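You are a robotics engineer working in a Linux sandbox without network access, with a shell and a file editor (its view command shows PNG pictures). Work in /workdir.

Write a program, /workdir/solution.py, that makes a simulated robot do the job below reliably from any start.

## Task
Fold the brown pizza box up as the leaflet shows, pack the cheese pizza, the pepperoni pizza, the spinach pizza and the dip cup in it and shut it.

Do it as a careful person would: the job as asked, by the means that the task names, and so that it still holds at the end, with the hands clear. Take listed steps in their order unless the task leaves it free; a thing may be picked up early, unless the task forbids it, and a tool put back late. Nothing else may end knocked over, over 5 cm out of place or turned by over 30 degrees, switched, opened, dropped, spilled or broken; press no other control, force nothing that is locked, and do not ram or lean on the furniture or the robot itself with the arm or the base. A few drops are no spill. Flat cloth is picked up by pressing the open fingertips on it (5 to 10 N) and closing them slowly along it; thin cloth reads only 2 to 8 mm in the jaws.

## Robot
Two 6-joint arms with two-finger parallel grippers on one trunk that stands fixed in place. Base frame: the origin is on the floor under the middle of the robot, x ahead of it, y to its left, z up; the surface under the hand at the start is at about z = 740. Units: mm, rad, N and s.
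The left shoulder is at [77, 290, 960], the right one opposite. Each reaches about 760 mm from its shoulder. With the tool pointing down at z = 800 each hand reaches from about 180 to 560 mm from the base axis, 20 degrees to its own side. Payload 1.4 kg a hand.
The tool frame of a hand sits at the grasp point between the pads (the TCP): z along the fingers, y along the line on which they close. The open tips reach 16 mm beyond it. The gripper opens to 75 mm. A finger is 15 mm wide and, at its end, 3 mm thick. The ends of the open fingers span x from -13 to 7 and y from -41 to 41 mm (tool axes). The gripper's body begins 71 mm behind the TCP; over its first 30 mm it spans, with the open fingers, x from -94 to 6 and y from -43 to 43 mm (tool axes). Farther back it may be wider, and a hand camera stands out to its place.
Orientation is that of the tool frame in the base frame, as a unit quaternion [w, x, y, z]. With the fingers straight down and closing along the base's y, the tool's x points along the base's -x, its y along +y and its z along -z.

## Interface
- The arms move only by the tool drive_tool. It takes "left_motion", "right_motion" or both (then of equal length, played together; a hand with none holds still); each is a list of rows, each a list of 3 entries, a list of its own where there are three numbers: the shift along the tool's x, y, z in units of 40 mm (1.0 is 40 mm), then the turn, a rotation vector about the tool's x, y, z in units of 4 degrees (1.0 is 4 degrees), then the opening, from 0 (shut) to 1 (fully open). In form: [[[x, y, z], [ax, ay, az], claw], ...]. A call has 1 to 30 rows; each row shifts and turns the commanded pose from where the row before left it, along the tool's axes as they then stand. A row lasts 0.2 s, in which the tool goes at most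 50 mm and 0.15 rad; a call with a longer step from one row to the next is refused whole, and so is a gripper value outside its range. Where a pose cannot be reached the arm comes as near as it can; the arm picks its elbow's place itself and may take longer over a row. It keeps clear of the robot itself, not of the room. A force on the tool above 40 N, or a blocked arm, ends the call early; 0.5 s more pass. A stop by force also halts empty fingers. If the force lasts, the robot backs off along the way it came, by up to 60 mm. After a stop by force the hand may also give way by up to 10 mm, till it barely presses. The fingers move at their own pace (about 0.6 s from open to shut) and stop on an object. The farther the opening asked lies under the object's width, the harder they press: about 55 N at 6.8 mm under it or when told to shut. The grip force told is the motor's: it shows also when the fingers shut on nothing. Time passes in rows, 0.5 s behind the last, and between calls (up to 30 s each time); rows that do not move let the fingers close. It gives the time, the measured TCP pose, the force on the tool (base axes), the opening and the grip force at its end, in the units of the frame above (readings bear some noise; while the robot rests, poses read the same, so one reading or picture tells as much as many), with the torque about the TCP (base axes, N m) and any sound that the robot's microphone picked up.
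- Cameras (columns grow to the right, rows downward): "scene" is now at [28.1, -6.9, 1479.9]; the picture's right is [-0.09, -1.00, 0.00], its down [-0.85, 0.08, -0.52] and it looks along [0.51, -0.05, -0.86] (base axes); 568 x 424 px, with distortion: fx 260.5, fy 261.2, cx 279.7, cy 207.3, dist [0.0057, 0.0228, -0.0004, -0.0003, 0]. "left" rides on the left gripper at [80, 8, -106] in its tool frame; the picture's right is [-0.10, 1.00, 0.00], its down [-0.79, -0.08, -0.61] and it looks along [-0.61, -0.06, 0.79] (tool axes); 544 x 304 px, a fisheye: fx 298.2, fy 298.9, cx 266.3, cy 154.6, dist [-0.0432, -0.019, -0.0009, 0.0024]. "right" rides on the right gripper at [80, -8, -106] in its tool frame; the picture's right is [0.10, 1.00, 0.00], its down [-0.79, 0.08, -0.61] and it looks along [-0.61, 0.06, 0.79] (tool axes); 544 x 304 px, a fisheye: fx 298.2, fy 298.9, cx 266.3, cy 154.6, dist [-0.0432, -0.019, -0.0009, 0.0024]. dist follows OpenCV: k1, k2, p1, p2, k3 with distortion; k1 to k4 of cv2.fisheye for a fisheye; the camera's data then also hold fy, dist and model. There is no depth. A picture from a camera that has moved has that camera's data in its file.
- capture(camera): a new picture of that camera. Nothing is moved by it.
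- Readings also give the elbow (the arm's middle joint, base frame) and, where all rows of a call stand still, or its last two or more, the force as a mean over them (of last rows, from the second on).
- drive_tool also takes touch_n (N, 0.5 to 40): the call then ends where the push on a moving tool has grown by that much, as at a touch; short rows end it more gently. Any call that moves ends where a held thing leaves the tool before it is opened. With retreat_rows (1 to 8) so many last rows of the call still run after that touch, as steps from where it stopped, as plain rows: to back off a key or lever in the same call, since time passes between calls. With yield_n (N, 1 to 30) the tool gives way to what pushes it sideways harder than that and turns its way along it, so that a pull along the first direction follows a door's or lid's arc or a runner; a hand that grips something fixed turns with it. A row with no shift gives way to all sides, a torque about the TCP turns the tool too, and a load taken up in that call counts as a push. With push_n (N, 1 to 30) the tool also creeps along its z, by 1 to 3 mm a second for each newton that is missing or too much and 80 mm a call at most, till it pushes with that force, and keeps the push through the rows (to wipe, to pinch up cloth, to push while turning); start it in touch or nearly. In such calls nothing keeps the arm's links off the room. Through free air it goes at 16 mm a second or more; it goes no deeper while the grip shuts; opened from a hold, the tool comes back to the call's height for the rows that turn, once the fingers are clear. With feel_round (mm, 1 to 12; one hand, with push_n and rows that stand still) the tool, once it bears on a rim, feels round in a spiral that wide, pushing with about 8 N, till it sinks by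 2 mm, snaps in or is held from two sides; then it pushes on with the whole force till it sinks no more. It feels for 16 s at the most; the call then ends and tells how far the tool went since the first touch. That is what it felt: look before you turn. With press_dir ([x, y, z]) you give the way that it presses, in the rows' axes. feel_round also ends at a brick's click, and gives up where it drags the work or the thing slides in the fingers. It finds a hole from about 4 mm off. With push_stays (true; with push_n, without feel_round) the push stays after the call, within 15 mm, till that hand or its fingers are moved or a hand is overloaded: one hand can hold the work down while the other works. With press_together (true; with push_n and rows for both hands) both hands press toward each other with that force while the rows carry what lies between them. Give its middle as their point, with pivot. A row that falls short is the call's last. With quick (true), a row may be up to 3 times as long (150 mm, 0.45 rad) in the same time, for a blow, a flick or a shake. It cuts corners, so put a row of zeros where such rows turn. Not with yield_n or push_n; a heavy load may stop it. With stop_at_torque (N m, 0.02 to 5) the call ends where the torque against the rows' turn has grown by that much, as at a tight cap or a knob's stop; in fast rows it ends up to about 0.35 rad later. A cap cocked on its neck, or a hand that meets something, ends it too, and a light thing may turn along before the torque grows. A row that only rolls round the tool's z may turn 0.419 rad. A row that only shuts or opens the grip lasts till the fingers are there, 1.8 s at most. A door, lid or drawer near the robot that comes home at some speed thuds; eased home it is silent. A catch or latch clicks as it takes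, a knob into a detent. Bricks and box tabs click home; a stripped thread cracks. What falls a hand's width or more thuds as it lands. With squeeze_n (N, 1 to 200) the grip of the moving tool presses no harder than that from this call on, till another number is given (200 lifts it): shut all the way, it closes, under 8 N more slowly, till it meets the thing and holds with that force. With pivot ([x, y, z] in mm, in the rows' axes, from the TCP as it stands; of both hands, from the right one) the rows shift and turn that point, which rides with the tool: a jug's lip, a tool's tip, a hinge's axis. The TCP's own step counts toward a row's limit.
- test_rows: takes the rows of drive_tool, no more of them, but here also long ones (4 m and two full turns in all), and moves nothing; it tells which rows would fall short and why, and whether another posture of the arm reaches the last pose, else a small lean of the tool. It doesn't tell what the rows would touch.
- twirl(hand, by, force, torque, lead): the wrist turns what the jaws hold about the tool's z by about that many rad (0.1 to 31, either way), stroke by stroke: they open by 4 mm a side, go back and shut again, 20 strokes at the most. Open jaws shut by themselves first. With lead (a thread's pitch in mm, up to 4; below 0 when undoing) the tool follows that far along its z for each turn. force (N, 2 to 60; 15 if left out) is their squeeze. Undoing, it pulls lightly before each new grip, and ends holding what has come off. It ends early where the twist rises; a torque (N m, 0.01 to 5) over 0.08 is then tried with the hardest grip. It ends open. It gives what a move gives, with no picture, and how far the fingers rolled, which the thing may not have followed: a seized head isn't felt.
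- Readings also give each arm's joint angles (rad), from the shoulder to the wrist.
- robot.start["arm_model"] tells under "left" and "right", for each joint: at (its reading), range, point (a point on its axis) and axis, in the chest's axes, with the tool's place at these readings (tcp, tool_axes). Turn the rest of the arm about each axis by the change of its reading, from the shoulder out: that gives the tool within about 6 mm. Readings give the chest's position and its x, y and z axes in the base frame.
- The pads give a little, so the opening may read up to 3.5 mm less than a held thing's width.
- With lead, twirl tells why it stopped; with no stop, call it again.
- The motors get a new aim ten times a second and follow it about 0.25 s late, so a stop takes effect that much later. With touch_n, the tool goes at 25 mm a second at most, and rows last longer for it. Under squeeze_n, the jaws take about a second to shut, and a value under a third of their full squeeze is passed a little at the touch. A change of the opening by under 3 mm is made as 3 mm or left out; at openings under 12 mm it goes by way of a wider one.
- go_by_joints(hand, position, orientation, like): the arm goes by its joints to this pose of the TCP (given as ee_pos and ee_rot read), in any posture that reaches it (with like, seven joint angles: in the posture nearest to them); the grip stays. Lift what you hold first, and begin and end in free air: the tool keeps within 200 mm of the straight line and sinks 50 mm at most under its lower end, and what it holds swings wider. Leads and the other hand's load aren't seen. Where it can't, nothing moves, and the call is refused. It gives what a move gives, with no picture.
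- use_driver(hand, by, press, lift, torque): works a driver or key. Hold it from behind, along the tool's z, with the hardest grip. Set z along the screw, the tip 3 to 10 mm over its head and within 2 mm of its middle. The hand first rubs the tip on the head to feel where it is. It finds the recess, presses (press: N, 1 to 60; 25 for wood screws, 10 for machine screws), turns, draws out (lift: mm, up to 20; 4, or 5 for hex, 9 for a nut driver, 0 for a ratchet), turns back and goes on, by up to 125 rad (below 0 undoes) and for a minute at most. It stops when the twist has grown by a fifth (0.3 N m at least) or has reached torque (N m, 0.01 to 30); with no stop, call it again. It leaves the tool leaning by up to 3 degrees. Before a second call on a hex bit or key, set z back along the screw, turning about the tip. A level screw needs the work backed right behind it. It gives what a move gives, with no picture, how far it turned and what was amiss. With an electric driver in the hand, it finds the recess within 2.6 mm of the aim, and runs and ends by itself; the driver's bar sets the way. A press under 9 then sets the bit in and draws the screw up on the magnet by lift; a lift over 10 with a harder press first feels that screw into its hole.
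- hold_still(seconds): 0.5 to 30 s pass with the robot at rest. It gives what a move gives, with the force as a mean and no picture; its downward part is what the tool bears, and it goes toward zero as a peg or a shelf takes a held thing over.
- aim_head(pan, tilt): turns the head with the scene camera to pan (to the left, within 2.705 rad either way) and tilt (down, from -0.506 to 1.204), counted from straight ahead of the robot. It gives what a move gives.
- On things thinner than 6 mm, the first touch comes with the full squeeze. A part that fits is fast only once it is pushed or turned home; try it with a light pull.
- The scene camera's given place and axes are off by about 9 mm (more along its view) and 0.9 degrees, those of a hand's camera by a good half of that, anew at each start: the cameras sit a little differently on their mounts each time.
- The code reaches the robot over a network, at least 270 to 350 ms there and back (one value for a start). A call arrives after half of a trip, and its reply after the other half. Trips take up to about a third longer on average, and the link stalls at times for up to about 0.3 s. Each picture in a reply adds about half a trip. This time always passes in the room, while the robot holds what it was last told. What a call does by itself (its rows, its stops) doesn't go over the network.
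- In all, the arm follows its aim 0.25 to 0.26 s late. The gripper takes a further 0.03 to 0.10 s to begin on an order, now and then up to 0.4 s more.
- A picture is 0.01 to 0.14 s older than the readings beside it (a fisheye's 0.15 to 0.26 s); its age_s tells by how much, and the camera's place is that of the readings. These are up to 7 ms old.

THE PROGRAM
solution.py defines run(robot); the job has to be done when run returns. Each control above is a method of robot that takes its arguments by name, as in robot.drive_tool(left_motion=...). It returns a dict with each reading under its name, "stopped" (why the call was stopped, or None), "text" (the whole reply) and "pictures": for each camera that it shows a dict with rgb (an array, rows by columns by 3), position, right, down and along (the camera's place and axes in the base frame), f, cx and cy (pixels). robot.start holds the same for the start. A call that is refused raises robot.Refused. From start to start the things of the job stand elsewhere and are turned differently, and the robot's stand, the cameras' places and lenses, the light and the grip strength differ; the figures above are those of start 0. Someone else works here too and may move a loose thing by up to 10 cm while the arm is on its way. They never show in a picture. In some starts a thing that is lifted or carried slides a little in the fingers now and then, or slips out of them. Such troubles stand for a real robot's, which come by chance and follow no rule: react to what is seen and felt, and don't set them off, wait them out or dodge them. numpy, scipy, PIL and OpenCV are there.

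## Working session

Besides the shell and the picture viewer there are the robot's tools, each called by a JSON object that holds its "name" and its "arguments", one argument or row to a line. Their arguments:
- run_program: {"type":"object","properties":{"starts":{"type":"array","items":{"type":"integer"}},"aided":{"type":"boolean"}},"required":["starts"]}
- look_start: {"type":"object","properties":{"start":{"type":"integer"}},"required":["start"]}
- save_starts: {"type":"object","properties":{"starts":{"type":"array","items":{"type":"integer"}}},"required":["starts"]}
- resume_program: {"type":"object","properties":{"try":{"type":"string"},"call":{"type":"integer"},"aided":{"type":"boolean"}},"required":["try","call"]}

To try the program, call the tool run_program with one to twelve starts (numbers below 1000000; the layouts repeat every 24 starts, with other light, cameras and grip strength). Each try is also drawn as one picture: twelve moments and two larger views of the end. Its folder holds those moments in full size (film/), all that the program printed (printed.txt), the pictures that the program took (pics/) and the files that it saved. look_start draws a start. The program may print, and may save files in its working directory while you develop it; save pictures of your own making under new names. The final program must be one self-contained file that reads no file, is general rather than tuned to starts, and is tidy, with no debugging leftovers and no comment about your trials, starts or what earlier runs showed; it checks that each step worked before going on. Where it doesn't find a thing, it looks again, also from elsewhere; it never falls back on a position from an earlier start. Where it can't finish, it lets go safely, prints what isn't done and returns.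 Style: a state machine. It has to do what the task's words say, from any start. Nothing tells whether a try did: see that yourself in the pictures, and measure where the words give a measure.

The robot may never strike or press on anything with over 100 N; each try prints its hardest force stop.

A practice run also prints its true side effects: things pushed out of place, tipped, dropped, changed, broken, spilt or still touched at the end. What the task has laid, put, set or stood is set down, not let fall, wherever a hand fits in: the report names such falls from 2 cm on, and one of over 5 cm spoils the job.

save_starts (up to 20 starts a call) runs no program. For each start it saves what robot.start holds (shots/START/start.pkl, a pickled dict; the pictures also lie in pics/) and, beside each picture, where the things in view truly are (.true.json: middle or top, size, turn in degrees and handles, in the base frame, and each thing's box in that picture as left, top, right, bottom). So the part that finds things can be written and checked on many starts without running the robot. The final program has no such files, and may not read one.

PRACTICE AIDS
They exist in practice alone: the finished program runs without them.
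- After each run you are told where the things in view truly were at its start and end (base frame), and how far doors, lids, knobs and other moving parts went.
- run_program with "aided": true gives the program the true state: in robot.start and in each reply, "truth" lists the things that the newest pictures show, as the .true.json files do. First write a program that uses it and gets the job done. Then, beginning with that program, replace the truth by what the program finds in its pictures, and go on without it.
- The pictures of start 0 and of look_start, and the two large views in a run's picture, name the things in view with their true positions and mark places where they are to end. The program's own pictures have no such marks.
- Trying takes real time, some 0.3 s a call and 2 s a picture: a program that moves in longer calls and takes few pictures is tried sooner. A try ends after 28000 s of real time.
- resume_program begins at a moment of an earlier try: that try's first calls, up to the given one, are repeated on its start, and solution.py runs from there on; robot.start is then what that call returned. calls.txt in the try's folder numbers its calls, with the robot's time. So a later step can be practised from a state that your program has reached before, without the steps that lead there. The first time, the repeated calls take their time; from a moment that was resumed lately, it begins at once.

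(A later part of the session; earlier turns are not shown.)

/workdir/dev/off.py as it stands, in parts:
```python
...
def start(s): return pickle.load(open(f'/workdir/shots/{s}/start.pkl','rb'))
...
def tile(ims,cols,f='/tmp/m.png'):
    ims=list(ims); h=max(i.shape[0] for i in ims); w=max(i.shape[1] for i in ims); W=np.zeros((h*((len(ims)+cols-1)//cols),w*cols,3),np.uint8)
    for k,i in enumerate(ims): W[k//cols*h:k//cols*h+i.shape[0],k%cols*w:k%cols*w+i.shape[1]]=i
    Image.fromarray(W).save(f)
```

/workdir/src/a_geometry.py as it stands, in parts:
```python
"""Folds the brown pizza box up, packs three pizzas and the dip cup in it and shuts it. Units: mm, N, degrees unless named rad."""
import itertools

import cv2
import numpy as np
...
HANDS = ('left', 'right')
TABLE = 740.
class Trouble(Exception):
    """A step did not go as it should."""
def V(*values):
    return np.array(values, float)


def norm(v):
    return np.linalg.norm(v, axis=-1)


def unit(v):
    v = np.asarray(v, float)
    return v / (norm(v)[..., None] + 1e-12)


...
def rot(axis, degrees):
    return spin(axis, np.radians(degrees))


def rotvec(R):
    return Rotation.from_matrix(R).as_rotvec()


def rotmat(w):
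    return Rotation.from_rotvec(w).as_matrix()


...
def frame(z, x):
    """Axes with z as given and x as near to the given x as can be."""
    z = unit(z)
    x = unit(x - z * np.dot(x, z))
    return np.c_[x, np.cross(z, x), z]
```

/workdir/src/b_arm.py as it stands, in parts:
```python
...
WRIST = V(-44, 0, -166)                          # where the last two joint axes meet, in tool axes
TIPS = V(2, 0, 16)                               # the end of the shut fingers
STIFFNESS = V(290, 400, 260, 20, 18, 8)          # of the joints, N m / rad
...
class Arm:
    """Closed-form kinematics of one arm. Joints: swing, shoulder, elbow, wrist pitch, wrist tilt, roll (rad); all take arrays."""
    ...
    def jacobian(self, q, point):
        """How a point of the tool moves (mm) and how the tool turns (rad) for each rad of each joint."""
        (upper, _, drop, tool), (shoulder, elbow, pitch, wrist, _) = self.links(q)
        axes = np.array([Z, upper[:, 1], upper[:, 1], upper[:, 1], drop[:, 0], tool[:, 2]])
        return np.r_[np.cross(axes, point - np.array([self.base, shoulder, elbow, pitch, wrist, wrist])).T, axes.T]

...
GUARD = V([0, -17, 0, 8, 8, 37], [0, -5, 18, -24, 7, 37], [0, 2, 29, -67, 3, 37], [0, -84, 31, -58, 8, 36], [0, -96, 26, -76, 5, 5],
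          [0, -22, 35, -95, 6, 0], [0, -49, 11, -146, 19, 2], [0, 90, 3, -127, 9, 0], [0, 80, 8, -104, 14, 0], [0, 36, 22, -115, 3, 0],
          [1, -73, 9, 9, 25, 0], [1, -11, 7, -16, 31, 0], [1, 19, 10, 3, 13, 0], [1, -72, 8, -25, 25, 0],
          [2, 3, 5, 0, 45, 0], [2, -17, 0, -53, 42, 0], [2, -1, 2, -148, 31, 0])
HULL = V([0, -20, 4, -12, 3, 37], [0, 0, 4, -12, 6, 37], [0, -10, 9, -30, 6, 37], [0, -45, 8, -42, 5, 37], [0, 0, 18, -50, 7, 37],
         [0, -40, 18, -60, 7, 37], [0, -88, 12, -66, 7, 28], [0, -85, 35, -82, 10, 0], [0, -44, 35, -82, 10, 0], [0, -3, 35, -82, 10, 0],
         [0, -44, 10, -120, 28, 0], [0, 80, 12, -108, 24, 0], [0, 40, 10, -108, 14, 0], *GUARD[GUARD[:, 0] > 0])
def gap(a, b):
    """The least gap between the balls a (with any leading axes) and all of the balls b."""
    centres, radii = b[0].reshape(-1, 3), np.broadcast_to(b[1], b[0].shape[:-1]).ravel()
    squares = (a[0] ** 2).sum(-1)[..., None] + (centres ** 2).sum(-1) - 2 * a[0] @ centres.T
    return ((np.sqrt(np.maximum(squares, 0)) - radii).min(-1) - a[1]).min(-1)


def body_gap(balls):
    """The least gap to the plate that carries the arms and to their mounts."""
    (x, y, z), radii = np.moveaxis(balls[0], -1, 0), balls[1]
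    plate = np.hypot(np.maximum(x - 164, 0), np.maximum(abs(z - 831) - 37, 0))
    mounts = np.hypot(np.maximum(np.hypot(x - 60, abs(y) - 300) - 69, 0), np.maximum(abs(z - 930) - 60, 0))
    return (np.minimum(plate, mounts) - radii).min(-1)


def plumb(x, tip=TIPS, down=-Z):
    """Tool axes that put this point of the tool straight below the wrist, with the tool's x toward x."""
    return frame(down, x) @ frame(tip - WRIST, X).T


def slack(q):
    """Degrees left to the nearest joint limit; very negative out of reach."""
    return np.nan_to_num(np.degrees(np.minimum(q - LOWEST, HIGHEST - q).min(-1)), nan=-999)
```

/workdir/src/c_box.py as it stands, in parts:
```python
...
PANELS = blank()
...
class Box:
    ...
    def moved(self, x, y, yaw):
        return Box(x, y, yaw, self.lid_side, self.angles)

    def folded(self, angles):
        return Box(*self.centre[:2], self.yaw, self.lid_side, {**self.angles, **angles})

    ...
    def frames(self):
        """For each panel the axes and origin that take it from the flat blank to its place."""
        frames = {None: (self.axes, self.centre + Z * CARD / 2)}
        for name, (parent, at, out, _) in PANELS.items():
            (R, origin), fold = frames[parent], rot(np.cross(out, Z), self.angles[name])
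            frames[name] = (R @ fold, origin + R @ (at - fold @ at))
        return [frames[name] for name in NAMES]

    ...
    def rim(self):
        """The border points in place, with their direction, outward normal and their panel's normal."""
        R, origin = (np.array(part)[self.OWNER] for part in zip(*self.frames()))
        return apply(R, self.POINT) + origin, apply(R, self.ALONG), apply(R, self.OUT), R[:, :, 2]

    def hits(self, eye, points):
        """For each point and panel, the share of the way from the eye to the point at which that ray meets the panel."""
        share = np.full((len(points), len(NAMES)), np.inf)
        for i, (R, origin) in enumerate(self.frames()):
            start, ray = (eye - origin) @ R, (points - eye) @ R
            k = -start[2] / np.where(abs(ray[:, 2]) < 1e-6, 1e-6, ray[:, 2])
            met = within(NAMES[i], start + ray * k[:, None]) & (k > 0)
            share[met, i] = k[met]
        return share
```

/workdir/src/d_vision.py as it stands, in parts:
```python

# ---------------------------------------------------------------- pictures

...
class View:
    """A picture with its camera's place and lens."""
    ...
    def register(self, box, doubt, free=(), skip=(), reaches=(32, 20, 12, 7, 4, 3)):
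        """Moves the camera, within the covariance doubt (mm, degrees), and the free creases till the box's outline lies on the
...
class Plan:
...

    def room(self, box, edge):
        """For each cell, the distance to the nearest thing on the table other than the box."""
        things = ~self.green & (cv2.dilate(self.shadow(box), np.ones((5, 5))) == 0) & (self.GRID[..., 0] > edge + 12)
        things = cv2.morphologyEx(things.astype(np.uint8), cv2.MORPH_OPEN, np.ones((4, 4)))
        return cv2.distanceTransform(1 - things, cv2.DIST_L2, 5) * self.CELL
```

```bash
cd /workdir/src; python3 - <<'E'
s=open('b_arm.py').read()
old=s[s.index('def plumb'):s.index('def slack')]
s=s.replace(old,'''def plumb(way, tool_way=X, tip=TIPS):
    """Tool axes that put this point of the tool straight below the wrist, with that axis of the tool toward that way."""
    return frame(-Z, way) @ frame(tip - WRIST, tool_way).T


''')
open('b_arm.py','w').write(s)
s=open('a_geometry.py').read()
s=s.replace("import itertools\n","import itertools\nfrom dataclasses import dataclass, field, replace\n")
open('a_geometry.py','w').write(s)
s=open('c_box.py').read()
s=s.replace('''    def hits(self''','''    def balls(self):
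        """Small balls all over the panels that stand up."""
        points = [self.rim()[0][::2]]
        for (R, origin), (*_, corners) in zip(self.frames(), PANELS.values()):
            grid = np.stack(np.meshgrid(*(np.arange(a + 12, b, 24) for a, b in zip(corners.min(0), corners.max(0)))), -1)
            points.append(origin + grid.reshape(-1, 2) @ R[:, :2].T)
        points = np.concatenate(points)
        return np.r_[[self.centre], points[points[:, 2] > TABLE + 5]], 2.

    def hits(self''')
open('c_box.py','w').write(s)
s=open('d_vision.py').read()
s=s.replace('''    def room(self''','''    def leaflet_edge(self):
        """The least x of the leaflet's foot."""
        white = (np.ptp(self.rgb, axis=2) < .3 * self.rgb.max(2)) & ~self.green & (self.GRID[..., 0] > 540) & (abs(self.GRID[..., 1]) < 300)
        white &= self.rgb[..., 1] > np.median(self.rgb[..., 1][self.green])
        white = cv2.morphologyEx(white.astype(np.uint8), cv2.MORPH_OPEN, np.ones((3, 3)))
        _, _, stats, _ = cv2.connectedComponentsWithStats(white)
        rows = stats[1:, cv2.CC_STAT_TOP][stats[1:, cv2.CC_STAT_AREA] > 400]
        return self.CORNER[0] + self.CELL * rows.min(initial=len(white))

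    def room(self''')
open('d_vision.py','w').write(s)
E
cat > e_rig.py <<'E'


# ---------------------------------------------------------------- the robot

@dataclass(frozen=True)
class Aim:
    """Where a point of the tool is truly to be, how the tool is to stand, its opening and the force that the point is to exert."""
    point: np.ndarray
    R: np.ndarray
    grip: float = 0.
    tip: np.ndarray = field(default_factory=TIPS.copy)
    force: np.ndarray = field(default_factory=V(0, 0, 0).copy)

    def but(self, **changes):
        return replace(self, **changes)

    def shifted(self, by, **changes):
        return replace(self, point=self.point + by, **changes)

    def by_tip(self, tip):
        """The same pose, told by another point of the tool."""
        return replace(self, point=self.point + self.R @ (tip - self.tip), tip=tip)

    def towards(self, other, share):
        mix = lambda a, b: a + (b - a) * share
        return Aim(mix(self.point, other.point), rotmat(rotvec(other.R @ self.R.T) * share) @ self.R, mix(self.grip, other.grip),
                   mix(self.tip, other.tip), mix(self.force, other.force))


class Hand:
    """One arm with what is known of its errors: joints (6, degrees), place (3) and the camera's turn on its mount (3)."""

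    def __init__(self, name, start):
        self.name = name
        self.arm = Arm(1 if name == 'left' else -1)
        self.errors = np.zeros(12)
        self.read(start)
        view, (p, R) = View(start['pictures'][name]), self.arm.pose(self.q)
        self.mount = R.T @ (view.p - p), R.T @ view.R
        self.shift = np.zeros(3)
        self.sent, self.aim = self.q, self.now(grip=1.)

    def read(self, reply):
        if self.name + '_ee_pos' in reply:
            R = Rotation.from_quat(np.roll(reply[self.name + '_ee_rot'], -1)).as_matrix()
            self.q = self.arm.joints(V(*reply[self.name + '_ee_pos']), R)
            self.force, self.width = V(*reply[self.name + '_force']), reply[self.name + '_width']

    def true_pose(self, q):
        p, R = self.arm.pose(q + np.radians(self.errors[:6]))
        return p + self.errors[6:9], R

    def now(self, tip=TIPS, grip=None):
        """Where the hand truly is."""
        p, R = self.true_pose(self.q)
        return Aim(p + R @ tip, R, self.aim.grip if grip is None else grip, tip)

    def joints(self, point, R, tip):
        """The readings at which the tool truly stands so."""
        return self.arm.joints(point - R @ tip - self.errors[6:9], R) - np.radians(self.errors[:6])

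    def command(self, aim):
        """The joints to ask for: beyond the aim by as much as they give way under its force."""
        q = self.joints(aim.point, aim.R, aim.tip)
        return q + aim.force @ self.arm.jacobian(q, aim.point)[:3] / 1000 / STIFFNESS

    def load(self):
        """The force that the steered point exerts, from how far the joints give way."""
        friction = V(.5, 1.5, 1.2, .14, .12, .07)
        levers = self.arm.jacobian(self.q, self.now(self.aim.tip).point)[:3].T / 1000
        return np.linalg.lstsq(levers / friction[:, None], STIFFNESS * (self.sent - self.q) / friction, rcond=None)[0]

    def balls(self, q, grip, table):
        """The balls of GUARD, where the robot takes them to be, or those of HULL, where they truly are."""
        if table is GUARD:
            return self.arm.balls(q, grip, table)
        centres, radii = self.arm.balls(q + np.radians(self.errors[:6]), grip, table)
        return centres + self.errors[6:9], radii

    def sweep(self, aims):
        """What the robot keeps clear for this hand through these aims."""
        balls = [self.balls(q, aim.grip, GUARD) for aim in aims for q in (self.command(aim), self.joints(aim.point, aim.R, aim.tip))]
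        return np.array([centres for centres, _ in balls]), balls[0][1]

    def place_camera(self, view):
        """Sets a view of this hand where its camera truly is; gives how it depends on the errors."""
        R = view.R @ self.mount[1].T
        q = self.arm.joints(view.p - R @ self.mount[0], R)
        p, R = self.true_pose(q)
        R = R @ rotmat(np.radians(self.errors[9:]))
        view.p, view.R = p + R @ (self.mount[0] + self.shift), R @ self.mount[1]
        by_joints = self.arm.jacobian(q, view.p) * np.repeat([np.pi / 180, 1], 3)[:, None]
        return np.c_[by_joints, np.eye(6, 3), np.r_[np.radians(np.cross(R.T, view.p - p).T), R]]


class Rig:
    """Moves the hands and takes pictures. Each picture of the box refines, in one Kalman filter, the errors of both arms (12 each),
    those of the scene camera (6) and the box's place (3)."""

    def __init__(self, robot):
        self.robot = robot
        self.hands = [Hand(name, robot.start) for name in HANDS]
        self.scene_errors = np.zeros(6)
        self.doubt = np.diag(np.r_[np.tile([.7, 1, 1.2, 2.5, 2.5, 2.5, 7, 6, 4, .4, .4, .4], 2), 7, 7, 10, .6, .6, .6, 0, 0, 0] ** 2)
        self.box = None
        self.table_edge, self.leaflet_edge = 200., 600.

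    def other(self, hand):
        return self.hands[1 - self.hands.index(hand)]

    def note(self, reply):
        for hand in self.hands:
            hand.read(reply)
        return reply

    # Motion

    def play(self, paths, still=0, **options):
        """Plays equally long lists of (joints, opening), one for each hand that moves."""
        rows = {hand: [] for hand in paths}
        for step in zip(*paths.values()):
            if min(slack(q) for q, _ in step) < -21:
                raise Trouble('a pose is out of reach')
        for step in zip(*paths.values()):
            ends = [hand.arm.pose(np.array([hand.sent, q])) for hand, (q, _) in zip(paths, step)]
            n = int(max(max(norm(p[1] - p[0]) / 45, norm(rotvec(R[0].T @ R[1])) / .14) for p, R in ends)) + 1
            for hand, (q, grip) in zip(paths, step):
                p, R = hand.arm.pose(np.linspace(hand.sent, q, n + 1))
                rows[hand] += [[(R[k].T @ (p[k + 1] - p[k]) / 40).tolist(), (np.degrees(rotvec(R[k].T @ R[k + 1])) / 4).tolist(),
                                float(np.clip(grip, 0, 1))] for k in range(n)]
                hand.sent = q
        rows = {hand.name + '_motion': part + [[[0, 0, 0], [0, 0, 0], part[-1][2]]] * still for hand, part in rows.items()}
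        for first in range(0, max(map(len, rows.values())), 30):
            reply = self.note(self.robot.drive_tool(**{key: part[first:first + 30] for key, part in rows.items()}, **options))
            if reply['stopped'] or 'short' in reply['text']:
                for hand in paths:
                    hand.sent, hand.aim = hand.q, hand.now(grip=hand.width / 75)
                raise Trouble(f'a move ended early: {reply["stopped"] or reply["text"]}')

    def follow(self, plans, speed=20., still=1, **options):
        """Takes each hand along straight lines through its aims; speed is in mm a row."""
        paths, last = {hand: [] for hand in plans}, {hand: hand.aim.by_tip(aims[0].tip) for hand, aims in plans.items()}
        for step in zip(*plans.values()):
            n = int(max(max(norm(b.point - a.point) / speed, norm(rotvec(a.R.T @ b.R)) / .12, norm(b.force - a.force) / 4)
                        for a, b in zip(last.values(), step)) - 1e-6) + 1
            for hand, goal in zip(plans, step):
                aims = [last[hand].towards(goal, (k + 1) / n) for k in range(n)]
                paths[hand] += [(hand.command(aim), aim.grip) for aim in aims]
                last[hand] = goal
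        self.play(paths, still, **options)
        for hand, aim in last.items():
            hand.aim = aim

    def move(self, hand, *aims, **options):
        self.follow({hand: aims}, **options)

    def wait(self, seconds):
        self.note(self.robot.hold_still(seconds=seconds))

    def clearance(self, hand, q, grip, box=None):
        """The least gap of the hand, but for its fingertips, to the robot's body, the table, the leaflet and the box."""
        centres, radii = hull = hand.balls(q, grip, HULL)
        x, height = centres[..., 0], centres[..., 2] - TABLE
        leaflet = np.maximum(self.leaflet_edge + .2 * height - x, height - 300)
        gaps = np.minimum(body_gap(hand.balls(q, grip, GUARD)) - 8, (np.minimum(height, leaflet) - radii).min(-1))
        if box is not None:
            gaps = np.minimum(gaps, gap(hull, box.balls()))
        return np.where(slack(q) > 1, gaps, -999)

    def rise(self, hand, aim, height):
        """Joints on the way from an aim up to that height of the fingertips, drawing in where reach ends."""
        climb = max(height - aim.by_tip(TIPS).point[2], 0)
        inward, way, drawn = unit((hand.arm.base - aim.point) * [1, 1, 0]), [], 0
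        for up in np.linspace(0, climb, int(climb / 25) + 2):
            while slack(q := hand.joints(aim.point + up * Z + drawn * inward, aim.R, aim.tip)) < 1 and drawn < min(up, 120):
                drawn += 3
            way.append(q)
        return way

    def route(self, hand, goal):
        """The joints of a way through free air to the goal, the index at which the opening changes, and its least gap."""
        top = TABLE + 60 if self.box is None else np.clip(self.box.rim()[0][:, 2].max() + 30, TABLE + 50, TABLE + 130)
        other, best = self.other(hand), (None, 0, -np.inf)
        for height in top + V(0, 50, 100, 160):
            up, down = self.rise(hand, hand.aim, height), self.rise(hand, goal, height)
            across = np.linspace(up[-1], down[-1], 16)
            if not np.isfinite(across).all():
                continue
            least = min(self.clearance(hand, across, goal.grip, self.box).min(),
                        gap(hand.balls(np.r_[up, across, down], goal.grip, GUARD), other.balls(other.sent, other.aim.grip, GUARD)).min() - 8)
            if least > best[2] + 1:
                best = np.r_[up, across[1:-1], down[::-1]], len(up), least
            if least > 8:
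                break
        return best

    def travel(self, hand, goal, **options):
        """Goes up, across and down to the goal, gently at both ends."""
        way, turn, least = self.route(hand, goal)
        if least < -8:
            raise Trouble(f'no free way for the {hand.name} hand')
        p, R = hand.arm.pose(way)
        lengths = np.maximum(norm(np.diff(p, axis=0)) / 40, norm(rotvec(R[1:] @ R[:-1].transpose(0, 2, 1))) / .13)
        marks = np.r_[0, np.cumsum(lengths + 1e-6)]
        n = int(marks[-1]) + 4
        steps = np.minimum(np.minimum(np.arange(1, n + 1) / 2, np.arange(n, 0, -1) / 4), 1)
        path = [(V(*(np.interp(at, marks, joint) for joint in way.T)), hand.aim.grip if at < marks[turn - 1] - 1e-3 else goal.grip)
                for at in np.cumsum(steps) / steps.sum() * marks[-1]]
        self.play({hand: path}, still=2, **options)
        hand.aim = goal

    def park(self, hand, afresh=False):
        """Takes a hand out to its side; afresh also makes the robot's command and this one agree again."""
        goal = Aim(V(300, 550 * hand.arm.side, 940), frame(-Z, -X), 1.)
        if norm(hand.aim.point - goal.point) > 1:
            self.travel(hand, goal)
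        if afresh:
            hand.sent = hand.command(goal)
            p, R = hand.arm.pose(hand.sent)
            self.note(self.robot.go_by_joints(hand=hand.name, position=p.tolist(), orientation=np.roll(Rotation.from_matrix(R).as_quat(), 1).tolist()))

    # Pictures

    def view(self, hand=None):
        """A new picture from a hand, or from the scene camera, with how its place depends on the filter's state."""
        name = hand.name if hand else 'scene'
        view = View(self.note(self.robot.capture(camera=name))['pictures'][name])
        view.depends = np.zeros((6, len(self.doubt)))
        if hand:
            first = 12 * self.hands.index(hand)
            view.given = view.p, view.R
            view.depends[:, first:first + 12] = hand.place_camera(view)
        else:
            view.p, view.R = view.p + self.scene_errors[:3], rotmat(np.radians(self.scene_errors[3:])) @ view.R
            view.depends[:, 24:30] = np.eye(6)
        view.noise = np.diag(np.repeat([1.2, .3] if hand else [3, .3], 3) ** 2)
        return view

    def unsettle(self, mm, degrees):
        """Notes that the box may have moved by about so much."""
        self.doubt[30:, 30:] += np.diag(V(mm, mm, degrees) ** 2)

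    def fit(self, view, free=(), skip=(), least=.6):
        """Refines the state, and the free creases, by a view of the box. Tells whether the box is there as thought."""
        H = view.depends.copy()
        H[:3, 30:] = -np.c_[X, Y, np.radians(np.cross(Z, view.p - self.box.centre))]
        H[5, 32] = -1
        expected, box, place = H @ self.doubt @ H.T + view.noise, self.box.folded({}), (view.p, view.R)
        far = 2.5 * view.f[0] * (np.sqrt(expected[0, 0] + expected[1, 1]) / (view.p[2] - TABLE) + np.radians(np.sqrt(expected[5, 5])) / 2)
        share, move, left = view.register(box, expected, free, skip, [r for r in (48, 32, 20, 12, 7, 4, 3) if r <= max(far, 7)])
        view.share = share
        if share < least:
            view.p, view.R = place
            return False
        gain = self.doubt @ H.T @ np.linalg.inv(expected)
        change = gain @ move
        self.doubt = self.doubt - gain @ (expected - left) @ gain.T
        for hand, part in zip(self.hands, (change[:12], change[12:24])):
            hand.errors = hand.errors + part
        self.scene_errors = self.scene_errors + change[24:30]
        self.box = box.moved(*(box.centre[:2] + change[30:32]), box.yaw + change[32])
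        turn = rot(Z, change[32])
        view.p, view.R = self.box.centre + turn @ (view.p - box.centre), turn @ view.R
        return True
E
cat > /workdir/dev/hook.py <<'E'


# ---- development only
import pickle, base64, sys, traceback
np.set_printoptions(precision=1, suppress=True, linewidth=200)
TRUE = {}
def true_name(n, side):
    n = n[16:].replace('lid wing', 'wing').replace('lid flap', 'flap')
    for a, b in (('left ', 'near '), ('right ', 'far '))  if side > 0 else (('left ', 'far '), ('right ', 'near ')):
        if n.startswith(a): return b + n[len(a):]
    return n
class Spy:
    def __init__(s, robot, n): s.r = robot; s.start = robot.start; s.n = n; s.Refused = robot.Refused; s.last = robot.start; s.take(robot.start); s.log = open('detail.txt', 'a')
    def take(s, r):
        for t in r.get('truth', []): TRUE[t['name']] = dict(t, call=s.n)
    def __getattr__(s, name):
        def call(**kw):
            r = getattr(s.r, name)(**kw); s.n += 1; s.take(r); s.last = r; s.clock = r.get('clock', getattr(s, '_c', 0)); s._c = s.clock
            return r
        if name.startswith('_'): raise AttributeError(name)
        return call
def true_angles(job, fresh=True):
    return {true_name(n, job.rig.box.lid_side): t['now'] for n, t in TRUE.items() if 'now' in t and (not fresh or t['call'] == job.rig.robot.n)}
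def true_pose(job):
    t = TRUE['brown pizza box']; return V(*t['centre'][:2], t['yaw'] if job.rig.box.lid_side > 0 else t['yaw'] % 360 - 180)
JOB = None
def say(*a): print(f'#{JOB.rig.robot.n}', *a)
def tell(hand, tag=''):
    b = JOB.rig.box; now = hand.now(hand.aim.tip)
    say(tag, hand.name[0], 'tip', (now.point - b.centre) @ b.axes, 'off', (now.point - hand.aim.point) @ b.axes, 'load', hand.load() @ b.axes, 'F', hand.force, 'w', hand.width)
def show(tag=''):
    if TRUE: say(tag, 'TRUE', true_pose(JOB), TRUE['brown pizza box']['tilt'], {k: round(v) for k, v in true_angles(JOB).items() if abs(v) > 1.5})
_view = Rig.view
def view_hook(self, hand=None):
    v = _view(self, hand)
    if JOB.rig.box is not None:
        pickle.dump(dict(p=v.p, R=v.R, depends=v.depends, noise=v.noise, doubt=self.doubt, box=self.box.__dict__, true=true_angles(JOB, False) if TRUE else None, fresh=true_angles(JOB) if TRUE else None,
                         pose=true_pose(JOB) if TRUE else None, rgb=v.rgb, f=v.f, c=v.c, dist=v.dist, fisheye=v.fisheye), open(f'view{self.robot.n:04d}.pkl', 'wb'))
    return v
Rig.view = view_hook
class Pk(pickle.Pickler):
    def persistent_id(s, o): return 'robot' if isinstance(o, Spy) else ('cls', o.__name__) if isinstance(o, type) and globals().get(o.__name__) is o and o.__name__ != 'Rotation' else None
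def run(robot):
    global JOB
    import io
    if RESUME:
        class Un(pickle.Unpickler):
            def persistent_load(s, k): return spy if k == 'robot' else globals()[k[1]]
        spy = Spy(robot, RESUME[0]); JOB, state, old = Un(io.BytesIO(base64.b64decode(RESUME[1]))).load(); TRUE.update({k: v for k, v in old.items() if k not in TRUE}); state = FIRST or state
    else:
        spy = Spy(robot, 0); JOB = Job(spy); state = 'survey'
    while state and state != LAST:
        try: state = JOB.step(state)
        except Exception: traceback.print_exc(limit=-3, file=sys.stdout); return
        Pk(open(f'ck{spy.n:04d}.pkl', 'wb')).dump((JOB, state, TRUE)); say(f'== next {state} t={spy.clock}')
E
cat > /workdir/dev/b.sh <<'E'
#!/bin/bash
# b.sh [stop-before-state] [run-dir call [first-state]]
cd /workdir; cat src/[a-z]_*.py dev/hook.py > solution.py
python3 - "$@" >> solution.py <<'P'
import sys,base64,glob
a=sys.argv[1:]+['']*4
print(f'LAST = {a[0]!r}; FIRST = {a[3]!r}')
if a[1]: print(f'RESUME = ({int(a[2])}, {base64.b64encode(open(glob.glob(f"/workdir/runs/{a[1]}*/ck{int(a[2]):04d}.pkl")[0],"rb").read())!r})')
else: print('RESUME = None')
P
python3 -c "compile(open('/workdir/solution.py').read(),'s','exec')"
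E
chmod +x /workdir/dev/b.sh
```

```text
(no output)
```

```bash
cd /workdir; ls; ls src dev; wc -l src/*; cat src/a_geometry.py src/b_arm.py
```

```text
dev
pics
runs
shots
solution.py
src
start0
dev:
D.npy
b.sh
base.py
bot.py
box.py
cam.py
crop.py
e1.py
e10.py
e11.py
e2.py
e3.py
e4.py
e5.py
e6.py
e7.py
e8.py
e9.py
fitpair.py
fitpair2.py
fitpair3.py
fitpair4.py
fitpair5.py
hook.py
kin.py
last.sh
lib0.py
mk.sh
model.py
mont.py
off.py

src:
a_geometry.py
b_arm.py
c_box.py
d_vision.py
e_rig.py
   58 src/a_geometry.py
   98 src/b_arm.py
  117 src/c_box.py
  194 src/d_vision.py
  264 src/e_rig.py
  731 total
"""Folds the brown pizza box up, packs three pizzas and the dip cup in it and shuts it. Units: mm, N, degrees unless named rad."""
import itertools
from dataclasses import dataclass, field, replace

import cv2
import numpy as np
from scipy.spatial.transform import Rotation

X, Y, Z = np.eye(3)
HANDS = ('left', 'right')
TABLE = 740.


class Trouble(Exception):
    """A step did not go as it should."""


def V(*values):
    return np.array(values, float)


def norm(v):
    return np.linalg.norm(v, axis=-1)


def unit(v):
    v = np.asarray(v, float)
    return v / (norm(v)[..., None] + 1e-12)


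def spin(axis, rad):
    """Rotation matrices about one axis, for an angle or an array of angles."""
    k = np.cross(np.eye(3), unit(axis))
    rad = np.asarray(rad, float)[..., None, None]
    return np.eye(3) + np.sin(rad) * k + (1 - np.cos(rad)) * (k @ k)


def rot(axis, degrees):
    return spin(axis, np.radians(degrees))


def rotvec(R):
    return Rotation.from_matrix(R).as_rotvec()


def rotmat(w):
    return Rotation.from_rotvec(w).as_matrix()


def apply(R, v):
    return (R @ np.asarray(v, float)[..., None])[..., 0]


def frame(z, x):
    """Axes with z as given and x as near to the given x as can be."""
    z = unit(z)
    x = unit(x - z * np.dot(x, z))
    return np.c_[x, np.cross(z, x), z]


# ---------------------------------------------------------------- the arms' geometry

WRIST = V(-44, 0, -166)                          # where the last two joint axes meet, in tool axes
TIPS = V(2, 0, 16)                               # the end of the shut fingers
STIFFNESS = V(290, 400, 260, 20, 18, 8)          # of the joints, N m / rad
LOWEST = np.radians([-150, -88, 22, -88, -88, -118])
HIGHEST = np.radians([150, 118, 175, 88, 88, 118])


class Arm:
    """Closed-form kinematics of one arm. Joints: swing, shoulder, elbow, wrist pitch, wrist tilt, roll (rad); all take arrays."""
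    UPPER, FORE, DROP, BEND = 264., 252.2, 74., np.radians(13.77)

    def __init__(self, side):
        self.side = side
        self.base = V(60, 300 * side, 960)

    def links(self, q):
        """Axes of the upper arm, forearm, wrist link and tool, and the places of shoulder, elbow, wrist pitch, wrist and TCP."""
        q = np.moveaxis(np.asarray(q, float), -1, 0)
        swing = spin(Z, q[0])
        upper, fore, drop = (swing @ spin(Y, a) for a in (q[1], q[1] + q[2] - self.BEND, q[1] + q[2] + q[3]))
        tool = drop @ spin(X, q[4]) @ spin(Z, q[5])
        shoulder = self.base + 20 * swing[..., 0]
        elbow = shoulder + self.UPPER * upper[..., 2]
        pitch = elbow + self.FORE * fore[..., 2]
        wrist = pitch + self.DROP * drop[..., 2]
        return (upper, fore, drop, tool), (shoulder, elbow, pitch, wrist, wrist - tool @ WRIST)

    def pose(self, q):
        axes, places = self.links(q)
        return places[4], axes[3]

    def joints(self, p, R):
        """Joint angles for a pose of the TCP; NaN where it is too far."""
        w = p + R @ WRIST - self.base
        swing = np.arctan2(w[..., 1], w[..., 0])
        M = spin(Z, -swing) @ R
        pitch = np.arctan2(M[..., 0, 2], M[..., 2, 2]) % (2 * np.pi)
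        out, up = np.hypot(w[..., 0], w[..., 1]) - 20 - self.DROP * np.sin(pitch), w[..., 2] - self.DROP * np.cos(pitch)
        c = (out ** 2 + up ** 2 - self.UPPER ** 2 - self.FORE ** 2) / (2 * self.UPPER * self.FORE)
        bend = np.arccos(np.where(abs(c) <= 1, c, np.nan))
        shoulder = np.arctan2(out, up) - np.arctan2(self.FORE * np.sin(bend), self.UPPER + self.FORE * np.cos(bend))
        elbow = bend + self.BEND
        return np.stack([swing, shoulder, elbow, pitch - shoulder - elbow, -np.arcsin(np.clip(M[..., 1, 2], -1, 1)),
                         np.arctan2(M[..., 1, 0], M[..., 1, 1])], -1)

    def jacobian(self, q, point):
        """How a point of the tool moves (mm) and how the tool turns (rad) for each rad of each joint."""
        (upper, _, drop, tool), (shoulder, elbow, pitch, wrist, _) = self.links(q)
        axes = np.array([Z, upper[:, 1], upper[:, 1], upper[:, 1], drop[:, 0], tool[:, 2]])
        return np.r_[np.cross(axes, point - np.array([self.base, shoulder, elbow, pitch, wrist, wrist])).T, axes.T]

    def balls(self, q, grip, table):
        """Centres and radii of the balls in a table like GUARD."""
        (_, fore, drop, tool), (_, _, pitch, wrist, tcp) = self.links(q)
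        link = np.tile(table[:, 0].astype(int), 2)
        half = table[:, 1:4] + np.outer(table[:, 5] * grip, Y)
        axes, origins = np.stack([tool, drop, fore], -3), np.stack([tcp, wrist, pitch], -2)
        return origins[..., link, :] + apply(axes[..., link, :, :], np.r_[half, half * [1, -1, 1]]), np.tile(table[:, 4], 2)


# Pairs of balls, left and right of a link (0 tool, 1 wrist link, 2 forearm): link, x, y, z, radius, more y with open fingers.
# GUARD is what the robot keeps clear of itself, HULL what must not touch the room; HULL leaves the fingertips out.
GUARD = V([0, -17, 0, 8, 8, 37], [0, -5, 18, -24, 7, 37], [0, 2, 29, -67, 3, 37], [0, -84, 31, -58, 8, 36], [0, -96, 26, -76, 5, 5],
          [0, -22, 35, -95, 6, 0], [0, -49, 11, -146, 19, 2], [0, 90, 3, -127, 9, 0], [0, 80, 8, -104, 14, 0], [0, 36, 22, -115, 3, 0],
          [1, -73, 9, 9, 25, 0], [1, -11, 7, -16, 31, 0], [1, 19, 10, 3, 13, 0], [1, -72, 8, -25, 25, 0],
          [2, 3, 5, 0, 45, 0], [2, -17, 0, -53, 42, 0], [2, -1, 2, -148, 31, 0])
HULL = V([0, -20, 4, -12, 3, 37], [0, 0, 4, -12, 6, 37], [0, -10, 9, -30, 6, 37], [0, -45, 8, -42, 5, 37], [0, 0, 18, -50, 7, 37],
         [0, -40, 18, -60, 7, 37], [0, -88, 12, -66, 7, 28], [0, -85, 35, -82, 10, 0], [0, -44, 35, -82, 10, 0], [0, -3, 35, -82, 10, 0],
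         [0, -44, 10, -120, 28, 0], [0, 80, 12, -108, 24, 0], [0, 40, 10, -108, 14, 0], *GUARD[GUARD[:, 0] > 0])


def gap(a, b):
    """The least gap between the balls a (with any leading axes) and all of the balls b."""
    centres, radii = b[0].reshape(-1, 3), np.broadcast_to(b[1], b[0].shape[:-1]).ravel()
    squares = (a[0] ** 2).sum(-1)[..., None] + (centres ** 2).sum(-1) - 2 * a[0] @ centres.T
    return ((np.sqrt(np.maximum(squares, 0)) - radii).min(-1) - a[1]).min(-1)


def body_gap(balls):
    """The least gap to the plate that carries the arms and to their mounts."""
    (x, y, z), radii = np.moveaxis(balls[0], -1, 0), balls[1]
    plate = np.hypot(np.maximum(x - 164, 0), np.maximum(abs(z - 831) - 37, 0))
    mounts = np.hypot(np.maximum(np.hypot(x - 60, abs(y) - 300) - 69, 0), np.maximum(abs(z - 930) - 60, 0))
    return (np.minimum(plate, mounts) - radii).min(-1)


def plumb(way, tool_way=X, tip=TIPS):
    """Tool axes that put this point of the tool straight below the wrist, with that axis of the tool toward that way."""
    return frame(-Z, way) @ frame(tip - WRIST, tool_way).T


def slack(q):
    """Degrees left to the nearest joint limit; very negative out of reach."""
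    return np.nan_to_num(np.degrees(np.minimum(q - LOWEST, HIGHEST - q).min(-1)), nan=-999)
```

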